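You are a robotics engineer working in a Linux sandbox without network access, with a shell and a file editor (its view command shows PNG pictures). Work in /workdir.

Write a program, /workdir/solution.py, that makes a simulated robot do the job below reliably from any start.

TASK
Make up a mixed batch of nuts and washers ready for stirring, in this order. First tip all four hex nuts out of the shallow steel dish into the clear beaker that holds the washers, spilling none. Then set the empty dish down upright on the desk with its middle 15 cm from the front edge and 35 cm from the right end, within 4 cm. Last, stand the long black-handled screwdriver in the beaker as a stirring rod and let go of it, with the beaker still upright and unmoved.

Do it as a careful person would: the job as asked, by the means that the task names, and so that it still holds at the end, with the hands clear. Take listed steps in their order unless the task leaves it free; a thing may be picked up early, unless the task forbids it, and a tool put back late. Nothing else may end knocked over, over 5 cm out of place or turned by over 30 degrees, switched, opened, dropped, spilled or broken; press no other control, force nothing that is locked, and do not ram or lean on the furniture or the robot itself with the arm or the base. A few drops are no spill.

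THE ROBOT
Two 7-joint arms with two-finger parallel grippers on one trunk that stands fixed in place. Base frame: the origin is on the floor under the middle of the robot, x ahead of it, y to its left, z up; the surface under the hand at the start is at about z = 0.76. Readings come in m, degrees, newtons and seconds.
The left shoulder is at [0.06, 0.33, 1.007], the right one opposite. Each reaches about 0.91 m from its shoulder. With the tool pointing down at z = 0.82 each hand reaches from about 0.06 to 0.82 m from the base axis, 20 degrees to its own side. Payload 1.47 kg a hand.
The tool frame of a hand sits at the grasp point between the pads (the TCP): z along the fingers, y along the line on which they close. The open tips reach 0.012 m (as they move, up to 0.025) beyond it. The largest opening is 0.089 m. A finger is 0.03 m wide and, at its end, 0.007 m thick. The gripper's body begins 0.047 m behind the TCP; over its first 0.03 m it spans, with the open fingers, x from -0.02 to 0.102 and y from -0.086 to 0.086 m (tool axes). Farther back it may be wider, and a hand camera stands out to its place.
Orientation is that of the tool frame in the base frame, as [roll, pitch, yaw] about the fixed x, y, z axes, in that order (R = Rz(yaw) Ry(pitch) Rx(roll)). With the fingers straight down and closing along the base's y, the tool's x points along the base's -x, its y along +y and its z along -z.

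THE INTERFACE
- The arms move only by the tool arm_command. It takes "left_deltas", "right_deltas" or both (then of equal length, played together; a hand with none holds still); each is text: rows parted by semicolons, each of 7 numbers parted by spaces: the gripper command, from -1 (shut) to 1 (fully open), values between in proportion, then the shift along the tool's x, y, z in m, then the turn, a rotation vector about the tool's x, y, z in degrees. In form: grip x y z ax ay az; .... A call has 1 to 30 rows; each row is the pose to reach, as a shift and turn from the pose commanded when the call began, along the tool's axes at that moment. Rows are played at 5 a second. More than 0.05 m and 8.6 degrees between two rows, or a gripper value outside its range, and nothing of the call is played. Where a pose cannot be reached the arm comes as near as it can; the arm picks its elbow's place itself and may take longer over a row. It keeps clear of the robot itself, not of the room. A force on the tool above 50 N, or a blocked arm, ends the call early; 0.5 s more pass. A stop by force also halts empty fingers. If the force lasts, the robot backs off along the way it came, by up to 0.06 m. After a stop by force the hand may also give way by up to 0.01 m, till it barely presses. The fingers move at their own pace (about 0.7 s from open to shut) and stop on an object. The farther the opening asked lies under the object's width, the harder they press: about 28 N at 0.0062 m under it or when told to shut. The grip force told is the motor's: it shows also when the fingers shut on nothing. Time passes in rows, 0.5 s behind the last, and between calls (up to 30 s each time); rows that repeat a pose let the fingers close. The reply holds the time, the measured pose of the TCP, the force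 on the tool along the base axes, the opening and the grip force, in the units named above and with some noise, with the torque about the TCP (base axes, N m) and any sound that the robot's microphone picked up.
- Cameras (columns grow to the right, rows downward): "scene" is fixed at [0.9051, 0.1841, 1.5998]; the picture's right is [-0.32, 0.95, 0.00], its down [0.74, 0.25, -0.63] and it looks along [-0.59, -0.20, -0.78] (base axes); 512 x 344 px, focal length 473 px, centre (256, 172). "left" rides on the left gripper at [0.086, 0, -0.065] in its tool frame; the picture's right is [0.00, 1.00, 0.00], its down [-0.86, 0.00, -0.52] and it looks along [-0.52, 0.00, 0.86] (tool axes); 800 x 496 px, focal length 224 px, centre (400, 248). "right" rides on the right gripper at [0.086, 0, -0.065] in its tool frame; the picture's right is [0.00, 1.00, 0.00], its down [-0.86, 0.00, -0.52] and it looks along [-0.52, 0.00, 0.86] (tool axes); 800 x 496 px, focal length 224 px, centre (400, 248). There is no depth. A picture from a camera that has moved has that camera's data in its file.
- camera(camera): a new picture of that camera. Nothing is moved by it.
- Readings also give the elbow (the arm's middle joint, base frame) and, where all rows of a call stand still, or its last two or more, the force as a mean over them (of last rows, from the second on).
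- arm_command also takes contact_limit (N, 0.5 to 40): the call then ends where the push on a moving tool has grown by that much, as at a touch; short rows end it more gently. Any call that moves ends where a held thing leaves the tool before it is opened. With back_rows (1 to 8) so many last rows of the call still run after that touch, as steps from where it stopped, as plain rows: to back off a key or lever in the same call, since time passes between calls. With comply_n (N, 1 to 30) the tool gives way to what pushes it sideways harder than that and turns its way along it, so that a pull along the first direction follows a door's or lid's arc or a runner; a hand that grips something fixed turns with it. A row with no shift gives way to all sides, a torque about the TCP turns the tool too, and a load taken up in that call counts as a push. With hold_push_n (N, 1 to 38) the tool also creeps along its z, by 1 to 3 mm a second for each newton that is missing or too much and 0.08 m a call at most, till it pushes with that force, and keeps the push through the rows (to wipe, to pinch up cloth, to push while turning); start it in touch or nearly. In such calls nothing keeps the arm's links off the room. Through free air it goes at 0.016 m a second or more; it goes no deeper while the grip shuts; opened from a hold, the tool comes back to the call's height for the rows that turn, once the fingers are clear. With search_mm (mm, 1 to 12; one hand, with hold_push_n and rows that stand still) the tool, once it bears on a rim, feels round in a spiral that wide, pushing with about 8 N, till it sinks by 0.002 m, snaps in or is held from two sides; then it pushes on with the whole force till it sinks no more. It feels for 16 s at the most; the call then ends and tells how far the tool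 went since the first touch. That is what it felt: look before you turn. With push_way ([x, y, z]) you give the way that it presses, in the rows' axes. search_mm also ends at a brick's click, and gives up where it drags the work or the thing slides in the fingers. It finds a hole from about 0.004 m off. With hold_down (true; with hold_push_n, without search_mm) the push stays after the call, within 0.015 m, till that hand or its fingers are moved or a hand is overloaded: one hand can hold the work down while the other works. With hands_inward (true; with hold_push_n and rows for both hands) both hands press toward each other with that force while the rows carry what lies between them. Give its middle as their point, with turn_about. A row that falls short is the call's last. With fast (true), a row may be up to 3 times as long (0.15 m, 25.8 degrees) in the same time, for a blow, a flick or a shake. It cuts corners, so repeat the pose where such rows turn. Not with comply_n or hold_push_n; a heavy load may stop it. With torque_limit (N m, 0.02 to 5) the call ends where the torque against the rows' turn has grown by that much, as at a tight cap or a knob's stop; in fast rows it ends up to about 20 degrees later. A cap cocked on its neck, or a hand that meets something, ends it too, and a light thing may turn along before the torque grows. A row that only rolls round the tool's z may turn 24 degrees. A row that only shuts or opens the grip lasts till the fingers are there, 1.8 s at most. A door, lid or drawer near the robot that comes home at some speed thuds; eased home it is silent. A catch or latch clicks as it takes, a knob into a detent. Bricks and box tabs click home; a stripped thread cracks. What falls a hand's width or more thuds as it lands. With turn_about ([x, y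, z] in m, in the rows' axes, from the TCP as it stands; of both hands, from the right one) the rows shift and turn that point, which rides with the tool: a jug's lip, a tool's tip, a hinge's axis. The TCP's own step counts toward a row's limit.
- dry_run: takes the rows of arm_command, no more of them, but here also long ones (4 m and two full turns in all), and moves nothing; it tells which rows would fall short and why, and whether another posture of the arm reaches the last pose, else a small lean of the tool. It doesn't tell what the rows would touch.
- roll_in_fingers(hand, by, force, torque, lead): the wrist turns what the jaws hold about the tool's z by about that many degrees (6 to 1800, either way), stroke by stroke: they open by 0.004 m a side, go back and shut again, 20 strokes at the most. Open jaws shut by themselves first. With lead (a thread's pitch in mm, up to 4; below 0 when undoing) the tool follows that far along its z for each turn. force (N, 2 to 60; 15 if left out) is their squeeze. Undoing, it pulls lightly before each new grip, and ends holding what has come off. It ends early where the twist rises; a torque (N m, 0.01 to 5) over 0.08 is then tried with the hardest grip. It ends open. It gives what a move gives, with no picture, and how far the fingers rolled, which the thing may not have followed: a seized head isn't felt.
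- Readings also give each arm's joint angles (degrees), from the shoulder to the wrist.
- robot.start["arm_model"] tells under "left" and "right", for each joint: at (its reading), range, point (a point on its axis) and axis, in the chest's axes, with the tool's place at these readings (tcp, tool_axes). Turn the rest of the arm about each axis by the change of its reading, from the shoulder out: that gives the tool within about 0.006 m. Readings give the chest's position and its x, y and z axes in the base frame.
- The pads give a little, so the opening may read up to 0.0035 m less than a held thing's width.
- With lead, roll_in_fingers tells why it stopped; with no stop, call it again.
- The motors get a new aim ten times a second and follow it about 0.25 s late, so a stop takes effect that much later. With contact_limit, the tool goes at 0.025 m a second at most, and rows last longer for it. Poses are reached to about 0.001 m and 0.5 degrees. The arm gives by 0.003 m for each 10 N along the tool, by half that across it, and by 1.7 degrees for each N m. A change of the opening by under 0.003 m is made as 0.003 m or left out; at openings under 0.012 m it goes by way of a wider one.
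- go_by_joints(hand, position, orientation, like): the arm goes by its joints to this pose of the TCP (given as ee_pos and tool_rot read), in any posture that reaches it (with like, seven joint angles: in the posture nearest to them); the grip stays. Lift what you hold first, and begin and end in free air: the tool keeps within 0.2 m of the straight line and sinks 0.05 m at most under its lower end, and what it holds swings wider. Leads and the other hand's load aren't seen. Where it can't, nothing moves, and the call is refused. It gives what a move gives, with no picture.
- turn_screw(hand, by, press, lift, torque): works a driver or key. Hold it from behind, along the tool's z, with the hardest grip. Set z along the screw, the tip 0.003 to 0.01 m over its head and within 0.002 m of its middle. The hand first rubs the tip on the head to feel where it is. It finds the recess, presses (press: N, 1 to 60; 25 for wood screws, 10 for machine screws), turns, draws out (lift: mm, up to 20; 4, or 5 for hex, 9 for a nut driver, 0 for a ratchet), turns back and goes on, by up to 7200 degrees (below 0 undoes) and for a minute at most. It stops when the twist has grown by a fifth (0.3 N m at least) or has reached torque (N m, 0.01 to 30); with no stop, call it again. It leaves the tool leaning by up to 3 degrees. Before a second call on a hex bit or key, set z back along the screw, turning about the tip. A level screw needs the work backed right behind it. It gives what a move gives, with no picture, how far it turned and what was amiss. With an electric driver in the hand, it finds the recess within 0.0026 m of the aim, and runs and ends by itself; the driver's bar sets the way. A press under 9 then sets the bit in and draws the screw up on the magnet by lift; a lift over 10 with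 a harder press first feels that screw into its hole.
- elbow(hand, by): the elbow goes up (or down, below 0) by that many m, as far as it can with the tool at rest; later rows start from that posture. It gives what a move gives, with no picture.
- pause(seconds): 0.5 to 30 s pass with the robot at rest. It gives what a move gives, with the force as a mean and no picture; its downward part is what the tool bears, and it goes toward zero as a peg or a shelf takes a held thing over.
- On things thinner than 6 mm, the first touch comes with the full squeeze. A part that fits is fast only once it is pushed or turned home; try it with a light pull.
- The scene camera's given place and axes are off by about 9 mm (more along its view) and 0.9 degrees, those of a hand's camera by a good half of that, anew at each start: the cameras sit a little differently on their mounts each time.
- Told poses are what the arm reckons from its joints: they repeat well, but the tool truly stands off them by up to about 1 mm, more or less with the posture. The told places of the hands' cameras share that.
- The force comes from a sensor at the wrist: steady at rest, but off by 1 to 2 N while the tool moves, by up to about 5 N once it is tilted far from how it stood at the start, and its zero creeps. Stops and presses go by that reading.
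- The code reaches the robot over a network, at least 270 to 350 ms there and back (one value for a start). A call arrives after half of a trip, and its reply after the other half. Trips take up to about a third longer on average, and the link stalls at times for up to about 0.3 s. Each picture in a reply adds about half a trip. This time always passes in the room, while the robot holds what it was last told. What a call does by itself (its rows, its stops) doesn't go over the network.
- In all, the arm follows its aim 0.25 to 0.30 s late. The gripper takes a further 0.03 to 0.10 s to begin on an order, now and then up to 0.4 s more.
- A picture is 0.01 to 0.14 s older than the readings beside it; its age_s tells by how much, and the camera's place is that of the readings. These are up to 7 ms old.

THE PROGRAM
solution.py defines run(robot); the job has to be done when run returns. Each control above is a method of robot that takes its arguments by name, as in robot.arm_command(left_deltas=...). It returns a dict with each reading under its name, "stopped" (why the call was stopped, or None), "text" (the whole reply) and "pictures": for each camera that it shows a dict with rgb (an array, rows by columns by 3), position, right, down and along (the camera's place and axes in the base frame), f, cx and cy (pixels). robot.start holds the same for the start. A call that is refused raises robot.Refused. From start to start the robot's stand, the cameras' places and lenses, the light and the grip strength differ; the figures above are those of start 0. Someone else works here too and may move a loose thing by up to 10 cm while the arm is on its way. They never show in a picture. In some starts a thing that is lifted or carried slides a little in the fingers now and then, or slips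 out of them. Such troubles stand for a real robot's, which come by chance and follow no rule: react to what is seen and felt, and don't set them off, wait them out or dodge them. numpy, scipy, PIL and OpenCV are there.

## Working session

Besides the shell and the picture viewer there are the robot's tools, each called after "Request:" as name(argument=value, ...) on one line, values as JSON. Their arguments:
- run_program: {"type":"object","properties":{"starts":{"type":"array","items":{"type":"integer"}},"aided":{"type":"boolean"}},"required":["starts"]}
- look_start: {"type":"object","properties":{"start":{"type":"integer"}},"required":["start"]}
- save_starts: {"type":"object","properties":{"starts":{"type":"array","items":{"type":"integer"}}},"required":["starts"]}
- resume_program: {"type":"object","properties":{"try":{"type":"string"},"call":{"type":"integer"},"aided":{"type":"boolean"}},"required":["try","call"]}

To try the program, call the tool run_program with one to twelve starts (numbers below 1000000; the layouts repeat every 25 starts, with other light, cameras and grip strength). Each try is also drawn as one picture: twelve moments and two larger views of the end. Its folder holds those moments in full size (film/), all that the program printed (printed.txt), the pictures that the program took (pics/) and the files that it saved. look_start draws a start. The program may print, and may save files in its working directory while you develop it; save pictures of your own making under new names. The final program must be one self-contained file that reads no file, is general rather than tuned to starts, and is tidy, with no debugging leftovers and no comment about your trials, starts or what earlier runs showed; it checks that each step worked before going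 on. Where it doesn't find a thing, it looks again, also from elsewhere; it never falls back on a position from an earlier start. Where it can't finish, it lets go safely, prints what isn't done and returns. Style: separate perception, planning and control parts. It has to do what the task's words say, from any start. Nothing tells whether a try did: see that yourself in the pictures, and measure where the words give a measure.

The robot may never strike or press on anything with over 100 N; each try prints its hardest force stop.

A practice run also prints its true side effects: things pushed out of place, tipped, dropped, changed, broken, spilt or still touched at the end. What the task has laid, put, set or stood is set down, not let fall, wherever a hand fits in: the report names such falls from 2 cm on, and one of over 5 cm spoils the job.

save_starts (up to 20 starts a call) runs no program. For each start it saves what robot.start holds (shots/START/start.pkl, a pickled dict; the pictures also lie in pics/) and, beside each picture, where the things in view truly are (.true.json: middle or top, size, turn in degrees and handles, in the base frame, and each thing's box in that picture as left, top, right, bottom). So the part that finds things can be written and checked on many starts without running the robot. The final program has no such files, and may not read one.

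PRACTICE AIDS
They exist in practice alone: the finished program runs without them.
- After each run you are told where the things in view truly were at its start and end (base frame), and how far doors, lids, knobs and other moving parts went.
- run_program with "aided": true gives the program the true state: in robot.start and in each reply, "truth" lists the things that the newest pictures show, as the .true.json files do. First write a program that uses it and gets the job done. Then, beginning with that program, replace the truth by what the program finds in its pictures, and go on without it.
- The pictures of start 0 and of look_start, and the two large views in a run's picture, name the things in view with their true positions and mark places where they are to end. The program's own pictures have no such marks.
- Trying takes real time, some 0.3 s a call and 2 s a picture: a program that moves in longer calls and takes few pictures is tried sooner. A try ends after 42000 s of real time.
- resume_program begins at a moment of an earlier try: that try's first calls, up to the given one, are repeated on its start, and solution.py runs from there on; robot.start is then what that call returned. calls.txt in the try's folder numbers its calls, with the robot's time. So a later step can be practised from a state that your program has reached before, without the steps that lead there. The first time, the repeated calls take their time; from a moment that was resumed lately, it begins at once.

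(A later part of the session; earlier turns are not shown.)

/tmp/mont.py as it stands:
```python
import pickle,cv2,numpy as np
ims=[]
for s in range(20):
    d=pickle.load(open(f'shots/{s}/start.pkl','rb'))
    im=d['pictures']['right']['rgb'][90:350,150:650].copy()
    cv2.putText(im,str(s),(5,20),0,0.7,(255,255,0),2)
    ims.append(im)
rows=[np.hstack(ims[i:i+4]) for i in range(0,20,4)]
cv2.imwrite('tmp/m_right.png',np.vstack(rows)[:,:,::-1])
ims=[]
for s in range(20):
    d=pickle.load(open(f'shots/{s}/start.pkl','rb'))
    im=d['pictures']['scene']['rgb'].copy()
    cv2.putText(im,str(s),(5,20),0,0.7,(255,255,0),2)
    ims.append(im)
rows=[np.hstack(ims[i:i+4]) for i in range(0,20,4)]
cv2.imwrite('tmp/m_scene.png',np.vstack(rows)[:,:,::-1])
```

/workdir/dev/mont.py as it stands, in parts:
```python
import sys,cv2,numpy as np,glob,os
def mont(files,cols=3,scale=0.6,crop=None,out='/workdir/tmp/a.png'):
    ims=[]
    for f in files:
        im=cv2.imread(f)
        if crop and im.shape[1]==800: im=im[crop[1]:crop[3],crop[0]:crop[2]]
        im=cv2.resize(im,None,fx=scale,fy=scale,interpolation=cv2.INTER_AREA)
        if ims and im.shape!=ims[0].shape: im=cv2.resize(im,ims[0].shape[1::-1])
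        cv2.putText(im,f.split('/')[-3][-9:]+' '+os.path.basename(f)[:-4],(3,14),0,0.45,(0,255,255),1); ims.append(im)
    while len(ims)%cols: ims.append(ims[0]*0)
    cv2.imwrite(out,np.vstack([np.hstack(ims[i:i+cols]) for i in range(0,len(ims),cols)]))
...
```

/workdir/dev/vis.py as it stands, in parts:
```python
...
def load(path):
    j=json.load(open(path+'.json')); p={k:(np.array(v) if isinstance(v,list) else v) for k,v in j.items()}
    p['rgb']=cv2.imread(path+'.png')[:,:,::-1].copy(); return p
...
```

```bash
cd /workdir && cat > dev/data.py <<'E'
import pickle,glob,cv2,numpy as np,os
def load_run(d):
    """returns list of (tag,cam,reply,pic)"""
    log=pickle.load(open(d+'/log.pkl','rb'))
    fs=[f for f in sorted(glob.glob(d+'/pics/*.png')) if not os.path.basename(f).startswith('000')]
    out=[]
    for (tag,c,r,p),f in zip(log,fs):
        assert c in f
        p=dict(p); p['rgb']=cv2.imread(f)[:,:,::-1].copy(); p['file']=f; out.append((tag,c,r,p))
    return out
def start_pic(d,c):
    from vis import load
    return load(d+'/pics/000_'+c)
E
python3 - <<'E'
import sys; sys.path.insert(0,'dev')
from data import *
r=load_run('runs/006_start14')
ims=[]
for tag,c,_,p in r:
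    im=cv2.resize(p['rgb'],None,fx=.5,fy=.5,interpolation=cv2.INTER_AREA); cv2.putText(im,tag+' '+c,(3,14),0,0.5,(255,255,0),1); ims.append(im)
while len(ims)%4: ims.append(ims[0]*0)
cv2.imwrite('tmp/a.png',np.vstack([np.hstack(ims[i:i+4]) for i in range(0,len(ims),4)])[:,:,::-1])
E
```

```text
(no output)
```

View /workdir/tmp/a.png

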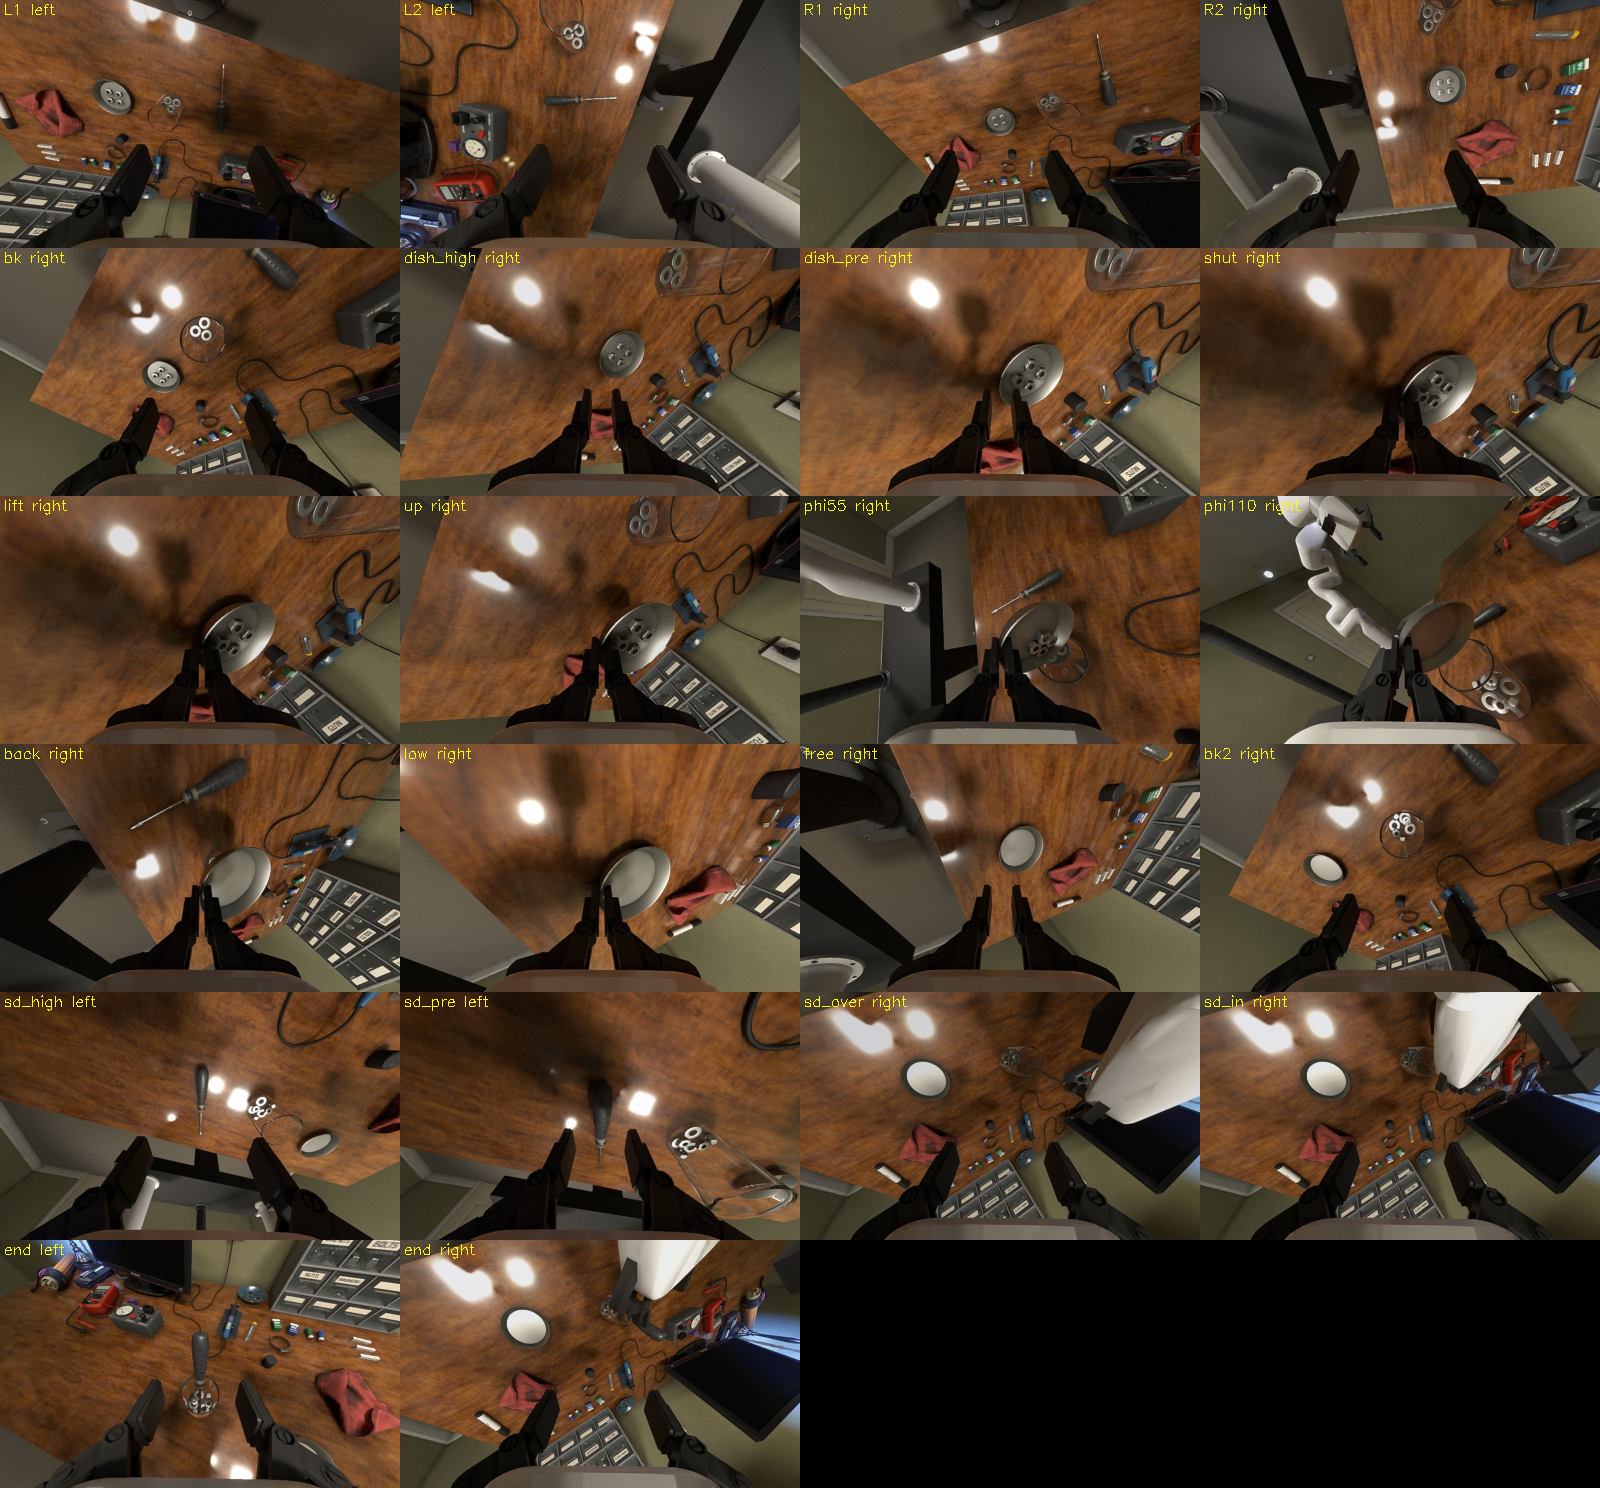

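```bash
cd /workdir && ls -la . dev runs && cat dev/base.py && cat dev/aided2.py
```

```text
.:
total 44
drwxr-xr-x  8 agent agent 4096 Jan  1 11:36 .
drwxr-xr-x 22 root  root  4096 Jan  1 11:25 ..
drwxr-xr-x  2 agent agent 4096 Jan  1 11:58 dev
drwxr-xr-x  2 agent agent 4096 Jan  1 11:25 pics
drwxr-xr-x 25 agent agent 4096 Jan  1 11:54 runs
drwxr-xr-x 22 agent agent 4096 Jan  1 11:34 shots
-rw-r--r--  1 agent agent 8457 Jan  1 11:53 solution.py
drwxr-xr-x  3 agent agent 4096 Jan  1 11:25 start0
drwxr-xr-x  2 agent agent 4096 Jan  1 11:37 tmp

dev:
total 48
drwxr-xr-x 2 agent agent 4096 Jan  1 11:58 .
drwxr-xr-x 8 agent agent 4096 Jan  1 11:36 ..
-rw-r--r-- 1 agent agent 6693 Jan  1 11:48 aided1.py
-rw-r--r-- 1 agent agent 8457 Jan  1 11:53 aided2.py
-rw-r--r-- 1 agent agent 1662 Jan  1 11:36 base.py
-rw-r--r-- 1 agent agent  508 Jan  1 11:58 data.py
-rw-r--r-- 1 agent agent 1775 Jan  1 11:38 kin.py
-rw-r--r-- 1 agent agent  865 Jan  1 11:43 mont.py
-rw-r--r-- 1 agent agent 1213 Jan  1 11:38 vis.py

runs:
total 100
drwxr-xr-x 25 agent agent 4096 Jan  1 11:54 .
drwxr-xr-x  8 agent agent 4096 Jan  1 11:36 ..
drwxr-xr-x  4 agent agent 4096 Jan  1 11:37 002_start0
drwxr-xr-x  4 agent agent 4096 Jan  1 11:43 003_start0
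drwxr-xr-x  4 agent agent 4096 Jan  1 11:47 004_start0
drwxr-xr-x  4 agent agent 4096 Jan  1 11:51 005_start1
drwxr-xr-x  4 agent agent 4096 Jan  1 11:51 005_start2
drwxr-xr-x  4 agent agent 4096 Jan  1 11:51 005_start3
drwxr-xr-x  4 agent agent 4096 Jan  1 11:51 005_start4
drwxr-xr-x  4 agent agent 4096 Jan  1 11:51 005_start5
drwxr-xr-x  4 agent agent 4096 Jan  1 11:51 005_start6
drwxr-xr-x  4 agent agent 4096 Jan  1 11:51 005_start7
drwxr-xr-x  4 agent agent 4096 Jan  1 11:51 005_start8
drwxr-xr-x  4 agent agent 4096 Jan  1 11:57 006_start10
drwxr-xr-x  4 agent agent 4096 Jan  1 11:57 006_start11
drwxr-xr-x  4 agent agent 4096 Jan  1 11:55 006_start12
drwxr-xr-x  4 agent agent 4096 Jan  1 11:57 006_start13
drwxr-xr-x  4 agent agent 4096 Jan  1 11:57 006_start14
drwxr-xr-x  4 agent agent 4096 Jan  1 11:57 006_start15
drwxr-xr-x  4 agent agent 4096 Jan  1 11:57 006_start16
drwxr-xr-x  4 agent agent 4096 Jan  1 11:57 006_start17
drwxr-xr-x  4 agent agent 4096 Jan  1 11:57 006_start18
drwxr-xr-x  4 agent agent 4096 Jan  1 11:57 006_start19
drwxr-xr-x  4 agent agent 4096 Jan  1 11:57 006_start20
drwxr-xr-x  4 agent agent 4096 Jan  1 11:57 006_start9
import numpy as np, cv2, pickle
from scipy.spatial.transform import Rotation as Rot
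def rot_of(rpy): return Rot.from_euler('xyz', rpy, degrees=True).as_matrix()
def about(axis, deg):
    a=np.asarray(axis,float); return Rot.from_rotvec(a/np.linalg.norm(a)*np.radians(deg)).as_matrix()
DOWN=np.diag([-1.,1.,-1.])
class Arm:
    def __init__(s, robot, hand):
        s.robot=robot; s.hand=hand; s.last=robot.start; s.grip=1.0
    def pose(s):
        return np.array(s.last[s.hand+'_ee_pos']), rot_of(s.last[s.hand+'_tool_rot'])
    def rows(s, poses, grip):
        p0,R0=s.pose(); out=[]
        for p,R in poses:
            d=R0.T@(p-p0); r=Rot.from_matrix(R0.T@R).as_rotvec(degrees=True)
            out.append('%.3f %.5f %.5f %.5f %.3f %.3f %.3f'%(grip,*d,*r))
        return '; '.join(out)
    def play(s, poses, grip=None, **kw):
        if grip is not None: s.grip=grip
        for i in range(0,len(poses),30):
            s.last=s.robot.arm_command(**{s.hand+'_deltas':s.rows(poses[i:i+30],s.grip)},**kw)
            if s.last['stopped']: print('STOP',s.last['stopped']); break
        return s.last
    def move(s,p,R=None,grip=None,step=0.04,turn=7.5,**kw):
        p0,R0=s.pose(); p=np.asarray(p,float)
        if R is None: R=R0
        rv=Rot.from_matrix(R0.T@R).as_rotvec()
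        n=max(1,int(np.ceil(max(np.linalg.norm(p-p0)/step,np.degrees(np.linalg.norm(rv))/turn))))
        return s.play([(p0+(p-p0)*t,R0@Rot.from_rotvec(rv*t).as_matrix()) for t in np.arange(1,n+1)/n],grip,**kw)
def truth(r,name):
    return [t for t in r['truth'] if t['name']==name] if isinstance(r['truth'],list) else [t for t in r['truth']['things'] if t['name']==name]
import numpy as np, cv2, pickle
from scipy.spatial.transform import Rotation as Rot
def rot_of(rpy): return Rot.from_euler('xyz', rpy, degrees=True).as_matrix()
def about(axis, deg):
    a=np.asarray(axis,float); return Rot.from_rotvec(a/np.linalg.norm(a)*np.radians(deg)).as_matrix()
DOWN=np.diag([-1.,1.,-1.])
class Arm:
    def __init__(s, robot, hand):
        s.robot=robot; s.hand=hand; s.last=robot.start; s.grip=1.0
    def pose(s):
        return np.array(s.last[s.hand+'_ee_pos']), rot_of(s.last[s.hand+'_tool_rot'])
    def rows(s, poses, grip):
        p0,R0=s.pose(); out=[]
        for p,R in poses:
            d=R0.T@(p-p0); r=Rot.from_matrix(R0.T@R).as_rotvec(degrees=True)
            out.append('%.3f %.5f %.5f %.5f %.3f %.3f %.3f'%(grip,*d,*r))
        return '; '.join(out)
    def play(s, poses, grip=None, **kw):
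        if grip is not None: s.grip=grip
        for i in range(0,len(poses),30):
            s.last=s.robot.arm_command(**{s.hand+'_deltas':s.rows(poses[i:i+30],s.grip)},**kw)
            if s.last['stopped']: print('STOP',s.last['stopped']); break
        return s.last
    def move(s,p,R=None,grip=None,step=0.04,turn=7.5,**kw):
        p0,R0=s.pose(); p=np.asarray(p,float)
        if R is None: R=R0
        rv=Rot.from_matrix(R0.T@R).as_rotvec()
        n=max(1,int(np.ceil(max(np.linalg.norm(p-p0)/step,np.degrees(np.linalg.norm(rv))/turn))))
        return s.play([(p0+(p-p0)*t,R0@Rot.from_rotvec(rv*t).as_matrix()) for t in np.arange(1,n+1)/n],grip,**kw)
def truth(r,name):
    return [t for t in r['truth'] if t['name']==name] if isinstance(r['truth'],list) else [t for t in r['truth']['things'] if t['name']==name]
Z=np.array([0,0,1.])
def hd(a): return np.array([np.cos(np.radians(a)),np.sin(np.radians(a)),0])
S=np.radians(21)
def gripR(a):
    w=hd(a); z=-np.cos(S)*Z+np.sin(S)*w; y=(np.cos(S)*w+np.sin(S)*Z); return np.c_[np.cross(y,z),y,z]
def toolR(a,p):
    R=np.c_[hd(a),np.cross(-Z,hd(a)),-Z]
    return about(np.cross(Z,hd(a)),p)@R
def gcmd(gap): return gap/0.0888*2-1
class Lost(Exception): pass
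def run(robot):
    import io,contextlib
    log=[]; buf=io.StringIO()
    try:
        with contextlib.redirect_stdout(buf): job(robot,log)
    except Lost: pass
    finally:
        pickle.dump(log,open('log.pkl','wb')); open('log.txt','w').write(buf.getvalue())
        print([l[:90] for l in buf.getvalue().split('\n') if 'MOVED' in l or ('STOP' in l and 'as much as' not in l)])
def job(robot,log):
    np.set_printoptions(precision=3,suppress=True,linewidth=200)
    R=Arm(robot,'right'); L=Arm(robot,'left')
    seen={}
    def upd(r):
        for t in r['truth']:
            if t['name'] in ('fuse dish','lab beaker','flat screwdriver'):
                seen[t['name']]=t
    def show(A,tag,name):
        r=A.last; upd(r); h=A.hand; p,Q=A.pose(); t=seen[name]
        print(tag,r['time'],p,'Fz',r[h+'_force'][2],'gap',r[h+'_finger_gap'],np.round(r[h+'_joint angles']),'|',t['centre'],t['yaw'],t['tilt'],'inhand',(Q.T@(np.array(t['centre'])-p)*1000).round(1),'bk',seen['lab beaker']['centre'],r.get('heard',''))
        if r['stopped'] and 'as much as' not in r['stopped']:
            print(r['text']); A.last=robot.pause(seconds=1); snap(h,'lost'); snap('scene','lost'); print(A.last['text'],A.last['truth']); raise Lost
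    def snap(c,tag):
        r=robot.camera(camera=c); upd(r); log.append((tag,c,{k:v for k,v in r.items() if k!='pictures'},{k:v for k,v in r['pictures'][c].items() if k!='rgb'}))
    def spin(A,p,yaw0,yaw1,tilt=0):
        p0=A.pose()[0]; n=int(max(abs(yaw1-yaw0)/7.5,np.linalg.norm(p-p0)/0.04,abs(tilt)/5))+1
        A.play([(p0+(p-p0)*t,about(Z,yaw0+(yaw1-yaw0)*t)@about([0,1,0],tilt*t)@DOWN) for t in np.arange(1,n+1)/n])
    C=lambda n: np.array(seen[n]['centre'])
    upd(robot.start); D='fuse dish'; B='lab beaker'; SD='flat screwdriver'
    spin(L,np.array([0.5,0.15,1.02]),0,15); snap('left','L1')
    spin(L,np.array([0.46,0.24,1.0]),15,105,15); snap('left','L2')
    L.move([0.42,0.36,1.1],about(Z,105)@DOWN)
    spin(R,np.array([0.5,-0.05,1.02]),0,-15); snap('right','R1')
    spin(R,np.array([0.46,-0.14,1.0]),-15,-100,15); snap('right','R2')
    R.move(C(B)+[0.03,-0.03,0.15],about(Z,-40)@DOWN); snap('right','bk')
    a=40; w=hd(a); G=gripR(a); reach=0.0245
    for k in range(3):
        dish=C(D); tip=np.r_[dish[:2],0.76]-0.0425*w+0.008*Z
        R.move(tip-G[:,2]*(reach+0.11),G,grip=gcmd(0.022)); snap('right','dish_high')
        R.move(tip-G[:,2]*(reach+0.03),G); snap('right','dish_pre'); show(R,'pre',D)
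        if np.linalg.norm(C(D)-dish)>0.002: print('MOVED dish',C(D)-dish); continue
        R.move(tip-G[:,2]*reach,G,step=0.004,contact_limit=4); show(R,'down',D)
        if np.linalg.norm(C(D)-dish)>0.004: print('MOVED dish late'); R.move(R.pose()[0]-0.05*G[:,2]); continue
        break
    R.move(R.pose()[0],G,grip=gcmd(0.012)); R.move(R.pose()[0]+0.008*G[:,2],G,step=0.001,contact_limit=2); show(R,'deep',D)
    R.move(R.pose()[0],G,grip=-1); show(R,'shut',D); snap('right','shut')
    tcp_in_dish=R.pose()[0]-np.r_[C(D)[:2],0.76]
    R.move(R.pose()[0]+0.02*Z,G,step=0.005); show(R,'lift',D); snap('right','lift')
    R.move(R.pose()[0]+0.11*Z,G,step=0.015); show(R,'up',D); snap('right','up')
    for k in range(3):
        bk=C(B)-[0,0.002,0]
        rad=np.degrees(np.arctan2(bk[1]+.33,bk[0]-.06)); az=rad-90; u=hd(az); Y=about(Z,az+45-a)
        ax=np.cross(Z,u)
        def pose(phi,h):
            Rr=about(ax,phi); lip=np.r_[bk[:2],0.855+h]-0.008*u
            return lip+Rr@(Y@tcp_in_dish-0.05*u-0.019*Z), Rr@Y@G
        R.move(*pose(0,0.035),step=0.015,turn=4); show(R,'over',D)
        if np.linalg.norm(C(B)-[0,0.002,0]-bk)<0.003: break
        print('MOVED beaker',C(B)-bk)
    R.move(*pose(20,0.025),turn=3); 
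    for phi,h in [(55,0.015),(75,0.003),(90,0),(110,0)]:
        R.move(*pose(phi,h),turn=1.0 if 60<phi<100 else 2); show(R,'phi %d'%phi,D)
        if phi in (55,110): snap('right','phi%d'%phi)
    R.play([pose(p,0.0+0.035*(110-p)/110) for p in range(105,-1,-7)]); show(R,'back',D); snap('right','back')
    goal=np.r_[np.array(truth(robot.start,'desk front')[0]['top'][:2])+[0.02,-0.45],0.76]
    R.move(goal+Y@tcp_in_dish+0.13*Z,Y@G,step=0.02); show(R,'carry',D); R.move(goal+Y@tcp_in_dish+0.015*Z,Y@G,step=0.02); show(R,'low',D); snap('right','low')
    R.move(goal+Y@tcp_in_dish-0.005*Z,Y@G,step=0.001,contact_limit=2); show(R,'set',D)
    R.move(R.pose()[0],Y@G,grip=gcmd(0.022)); R.move(R.pose()[0]-0.11*(Y@G)[:,2],step=0.01); show(R,'free',D); snap('right','free')
    R.move(C(B)+[0.03,-0.03,0.15],about(Z,-40)@DOWN,grip=1); snap('right','bk2')
    R.move(C(B)+[0.0,-0.17,0.23],about(Z,-20)@about([1,0,0],25)@DOWN)
    spin(L,np.r_[C(SD)[:2],0.96]+0.055*hd(19),105,199); snap('left','sd_high')
    for k in range(3):
        sd=C(SD); a=seen[SD]['yaw']+90; G=toolR(a,0)
        g=np.r_[sd[:2],0.772]+0.055*hd(a); tcp=g+0.014*Z
        L.move(tcp+0.06*Z,G,grip=gcmd(0.05)); snap('left','sd_pre'); show(L,'pre',SD)
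        if np.linalg.norm(C(SD)-sd)>0.002: print('MOVED sd',C(SD)-sd); continue
        L.move(tcp,G,step=0.004,contact_limit=4); show(L,'down',SD)
        if np.linalg.norm(C(SD)-sd)>0.004: print('MOVED sd late'); L.move(L.pose()[0]+0.06*Z); continue
        break
    L.move(L.pose()[0],G,grip=-1); show(L,'shut',SD)
    p,Q=L.pose(); axis=np.cos(.05)*hd(a)+np.sin(.05)*Z; tip_t=Q.T@(C(SD)-0.097*axis-p); print('tip_t',tip_t)
    L.move(p+0.02*Z,step=0.005); show(L,'lift',SD)
    L.move(p+0.14*Z,step=0.02); show(L,'up',SD)
    bk=C(B)-[0,0.002,0]; a=np.degrees(np.arctan2(bk[1]-.33,bk[0]-.06))+45
    def sp(lean,off,z):
        Q=toolR(a,-87+lean); return np.r_[bk[:2],z]-off*hd(a)-Q@tip_t,Q
    L.move(*sp(20,0.0,0.875),step=0.02,turn=5); show(L,'over',SD); snap('right','sd_over'); show(L,'over',SD)
    if np.linalg.norm(C(B)-[0,0.002,0]-bk)>0.003: print('MOVED beaker2'); bk=C(B)-[0,0.002,0]; L.move(*sp(20,0.0,0.875),step=0.02,turn=5)
    L.move(*sp(20,0.02,0.84),step=0.01); 
    L.move(*sp(22,0.025,0.80),step=0.01); show(L,'in',SD); snap('right','sd_in')
    L.move(*sp(22,0.025,0.755),step=0.002,contact_limit=1.5); show(L,'touch',SD)
    p,Q=L.pose(); zt=(p+Q@tip_t)[2]; print('tipz',zt)
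    L.move(*sp(26,0.025,zt+0.001),turn=1); show(L,'lean',SD)
    p,Q=L.pose()
    L.move(p,Q,grip=gcmd(0.035)); L.last=robot.pause(seconds=1); show(L,'open',SD)
    L.move(p,Q,grip=gcmd(0.07));  L.move(p-0.08*Q[:,2],Q,step=0.01); show(L,'away',SD); snap('left','end');snap('right','end')
```

```bash
cd /workdir && cat dev/kin.py dev/vis.py dev/mont.py dev/data.py; ls runs/006_start14; ls runs/006_start14/pics | head -60
```

```text
import numpy as np, pickle
from scipy.spatial.transform import Rotation as Rot
from base import *
class Kin:
    def __init__(s,start,hand):
        m=start['arm_model'][hand]; s.q0=np.array(m['at']); s.rng=np.array(m['range'])
        s.pt=np.array(m['point'])+[0,0,1.007]; s.ax=np.array(m['axis']); s.ax/=np.linalg.norm(s.ax,axis=1)[:,None]
        s.tcp=np.array(m['tcp'])+[0,0,1.007]; s.R=np.array(m['tool_axes']).T
    def fk(s,q):
        R=np.eye(3); t=np.zeros(3); P=[];A=[]
        for i in range(7):
            P.append(R@s.pt[i]+t); A.append(R@s.ax[i])
            Ri=about(s.ax[i],q[i]-s.q0[i]); t=t+R@(s.pt[i]-Ri@s.pt[i]); R=R@Ri
        return R@s.tcp+t,R@s.R,np.array(P),np.array(A)
    def ik(s,q,p,R,it=30):
        q=q.copy()
        for k in range(it):
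            pp,RR,P,A=s.fk(q)
            e=np.r_[p-pp,0.3*Rot.from_matrix(R@RR.T).as_rotvec()]
            if np.linalg.norm(e)<1e-4: break
            J=np.vstack([np.cross(A,pp-P).T,0.3*A.T])
            free=np.ones(7,bool)
            for _ in range(3):
                Jf=J*free; dq=np.degrees(Jf.T@np.linalg.solve(Jf@Jf.T+1e-4*np.eye(6),e))
                bad=((q+dq<s.rng[:,0]+1)|(q+dq>s.rng[:,1]-1))&free
                if not bad.any(): break
                free&=~bad
            q+=dq*min(1,10/max(1e-9,abs(dq).max()))
        return q,np.linalg.norm(e),np.linalg.svd(J)[1][-1]
    def follow(s,q,p,R,via=None):
        p0,R0,_,_=s.fk(q); rv=Rot.from_matrix(R@R0.T).as_rotvec() if via is None else via
        n=int(max(np.linalg.norm(p-p0)/0.02,np.degrees(np.linalg.norm(rv))/4))+1
        worst=0; smin=9
        for t in np.arange(1,n+1)/n:
            q,e,sv=s.ik(q,p0+(p-p0)*t,Rot.from_rotvec(rv*t).as_matrix()@R0); worst=max(worst,e); smin=min(smin,sv)
        return q,worst,smin
import numpy as np, cv2, json
def load(path):
    j=json.load(open(path+'.json')); p={k:(np.array(v) if isinstance(v,list) else v) for k,v in j.items()}
    p['rgb']=cv2.imread(path+'.png')[:,:,::-1].copy(); return p
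def project(pic,P):
    d=np.asarray(P,float)-pic['position']; z=d@pic['along']
    return np.stack([pic['cx']+pic['f']*(d@pic['right'])/z, pic['cy']+pic['f']*(d@pic['down'])/z],-1)
def ray(pic,u,v): return pic['along']+pic['right']*(u-pic['cx'])/pic['f']+pic['down']*(v-pic['cy'])/pic['f']
def onplane(pic,u,v,z):
    r=ray(pic,u,v); return pic['position']+r*(z-pic['position'][2])/r[2]
def ortho(pic,c,z,half,res):
    n=int(2*half/res); g=(np.arange(n)-n/2)*res
    X,Y=np.meshgrid(c[0]+g,c[1]+g,indexing='ij')
    uv=project(pic,np.stack([X,Y,np.full_like(X,z)],-1)).astype(np.float32)
    return cv2.remap(pic['rgb'],uv[...,0],uv[...,1],cv2.INTER_CUBIC)
def grid(im,half,res,step=0.01):
    im=im.copy(); n=im.shape[0]
    for k in np.arange(-int(half/step),int(half/step)+1):
        q=int(round(n/2+k*step/res)); 
        for r in np.arange(-int(half/step),int(half/step)+1):
            cv2.circle(im,(q,int(round(n/2+r*step/res))),1,(0,255,0) if k and r else (255,0,0),-1)
    return im
import sys,cv2,numpy as np,glob,os
def mont(files,cols=3,scale=0.6,crop=None,out='/workdir/tmp/a.png'):
    ims=[]
    for f in files:
        im=cv2.imread(f)
        if crop and im.shape[1]==800: im=im[crop[1]:crop[3],crop[0]:crop[2]]
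        im=cv2.resize(im,None,fx=scale,fy=scale,interpolation=cv2.INTER_AREA)
        if ims and im.shape!=ims[0].shape: im=cv2.resize(im,ims[0].shape[1::-1])
        cv2.putText(im,f.split('/')[-3][-9:]+' '+os.path.basename(f)[:-4],(3,14),0,0.45,(0,255,255),1); ims.append(im)
    while len(ims)%cols: ims.append(ims[0]*0)
    cv2.imwrite(out,np.vstack([np.hstack(ims[i:i+cols]) for i in range(0,len(ims),cols)]))
if __name__=='__main__':
    fs=[f for f in sorted(glob.glob(sys.argv[1]+'/pics/*.png')) if not os.path.basename(f).startswith('000')]
    a=[int(x) for x in sys.argv[2:4]] or [0,99]
    mont(fs[a[0]:a[1]],4,0.5)
import pickle,glob,cv2,numpy as np,os
def load_run(d):
    """returns list of (tag,cam,reply,pic)"""
    log=pickle.load(open(d+'/log.pkl','rb'))
    fs=[f for f in sorted(glob.glob(d+'/pics/*.png')) if not os.path.basename(f).startswith('000')]
    out=[]
    for (tag,c,r,p),f in zip(log,fs):
        assert c in f
        p=dict(p); p['rgb']=cv2.imread(f)[:,:,::-1].copy(); p['file']=f; out.append((tag,c,r,p))
    return out
def start_pic(d,c):
    from vis import load
    return load(d+'/pics/000_'+c)
calls.txt
film
film.png
log.pkl
log.txt
pics
printed.txt
solution.py
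000_left.json
000_left.png
000_right.json
000_right.png
000_scene.json
000_scene.png
002_left.json
002_left.png
005_left.json
005_left.png
008_right.json
008_right.png
011_right.json
011_right.png
014_right.json
014_right.png
016_right.json
016_right.png
018_right.json
018_right.png
025_right.json
025_right.png
027_right.json
027_right.png
030_right.json
030_right.png
035_right.json
035_right.png
041_right.json
041_right.png
043_right.json
043_right.png
048_right.json
048_right.png
053_right.json
053_right.png
056_right.json
056_right.png
060_left.json
060_left.png
062_left.json
062_left.png
070_right.json
070_right.png
074_right.json
074_right.png
083_left.json
083_left.png
084_right.json
084_right.png
```

```bash
cd /workdir && python3 dev/mont.py runs/006_start14 && cat shots/0/*scene*.true.json | head -120; ls shots/0 shots/0/pics 2>/dev/null
```

```text
shots/0:
pics
start.pkl

shots/0/pics:
000_left.json
000_left.png
000_left.true.json
000_right.json
000_right.png
000_right.true.json
000_scene.json
000_scene.png
000_scene.true.jsoncat: 'shots/0/*scene*.true.json': No such file or directory
```

View /workdir/tmp/a.png

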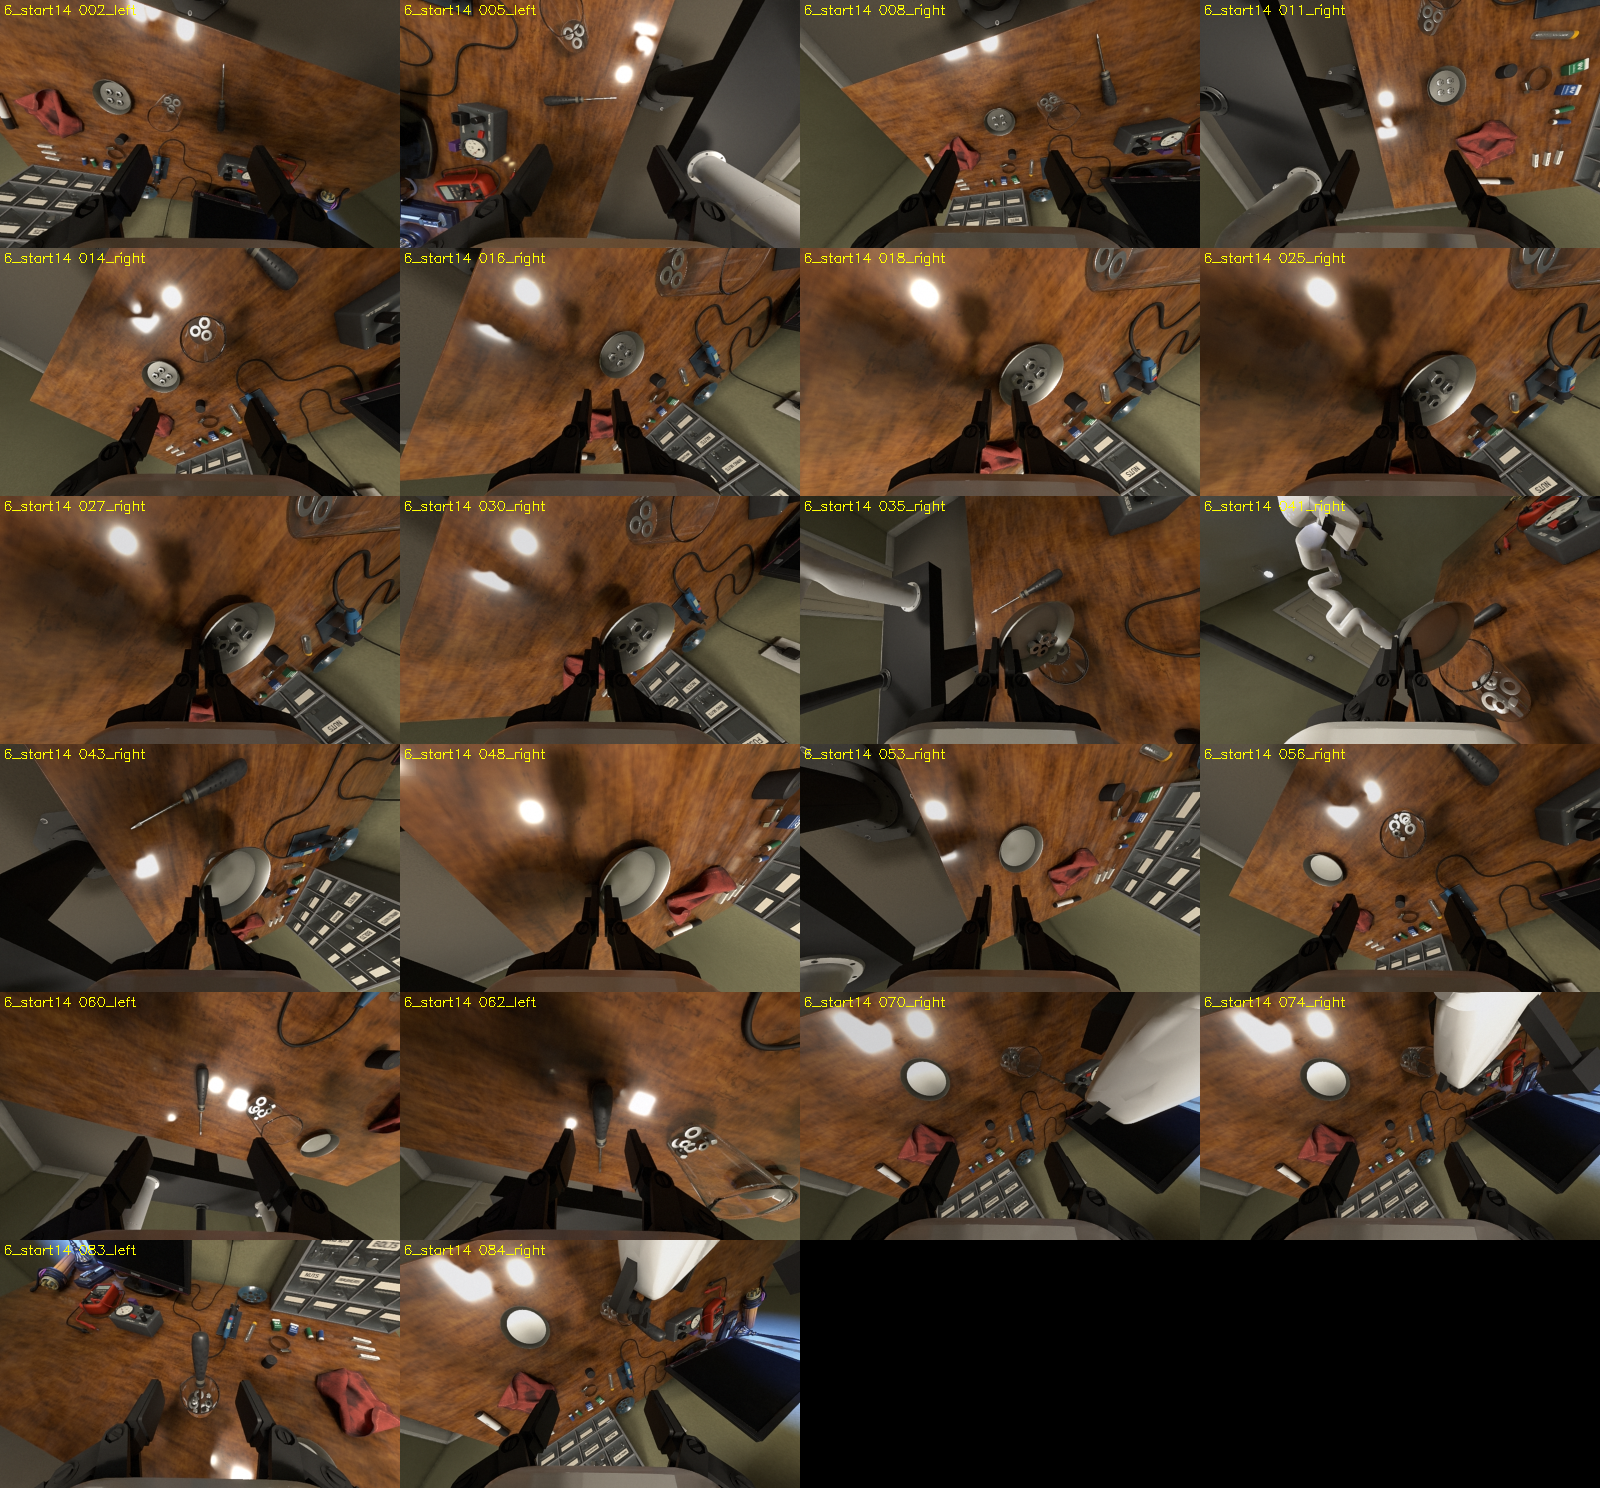

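```bash
cd /workdir && python3 - <<'E'
import json,pickle
t=json.load(open('shots/0/pics/000_scene.true.json'))
t=t if isinstance(t,list) else t['things']
for x in t: print({k:v for k,v in x.items() if k not in('box',)})
E
python3 - <<'E'
import sys; sys.path.insert(0,'/workdir/dev')
from mont import mont
import glob
fs=[sorted(glob.glob(f'/workdir/runs/006_start{s}/pics/008_right.png'))[0] for s in range(9,21)]
mont(fs,3,0.66)
E
```

```text
{'name': 'fuse dish', 'centre': [0.54, -0.13, 0.77], 'size': [0.1, 0.098, 0.019], 'yaw': -90.0, 'tilt': 0, 'foot_top_z': [0.76, 0.779]}
{'name': 'lab beaker', 'centre': [0.52, 0.032, 0.807], 'size': [0.075, 0.071, 0.095], 'yaw': -90.0, 'tilt': 0, 'foot_top_z': [0.76, 0.855]}
{'name': 'nut', 'centre': [0.527, -0.117, 0.768], 'size': [0.019, 0.016, 0.008], 'yaw': -90.0, 'tilt': 0, 'foot_top_z': [0.764, 0.772]}
{'name': 'nut', 'centre': [0.527, -0.143, 0.768], 'size': [0.019, 0.016, 0.008], 'yaw': -90.0, 'tilt': 0, 'foot_top_z': [0.764, 0.772]}
{'name': 'nut', 'centre': [0.553, -0.117, 0.768], 'size': [0.019, 0.016, 0.008], 'yaw': -90.0, 'tilt': 0, 'foot_top_z': [0.764, 0.772]}
{'name': 'nut', 'centre': [0.553, -0.143, 0.768], 'size': [0.019, 0.016, 0.008], 'yaw': -90.0, 'tilt': 0, 'foot_top_z': [0.764, 0.772]}
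{'name': 'desk front', 'top': [0.45, 0.25, 0.76], 'size': [1.5, 0.24], 'yaw': -90.0}
{'name': 'flat screwdriver', 'centre': [0.472, 0.17, 0.769], 'size': [0.027, 0.027, 0.194], 'yaw': -71.0, 'tilt': 93, 'foot_top_z': [0.747, 0.791]}Traceback (most recent call last):
  File "<stdin>", line 4, in <module>
IndexError: list index out of range
```

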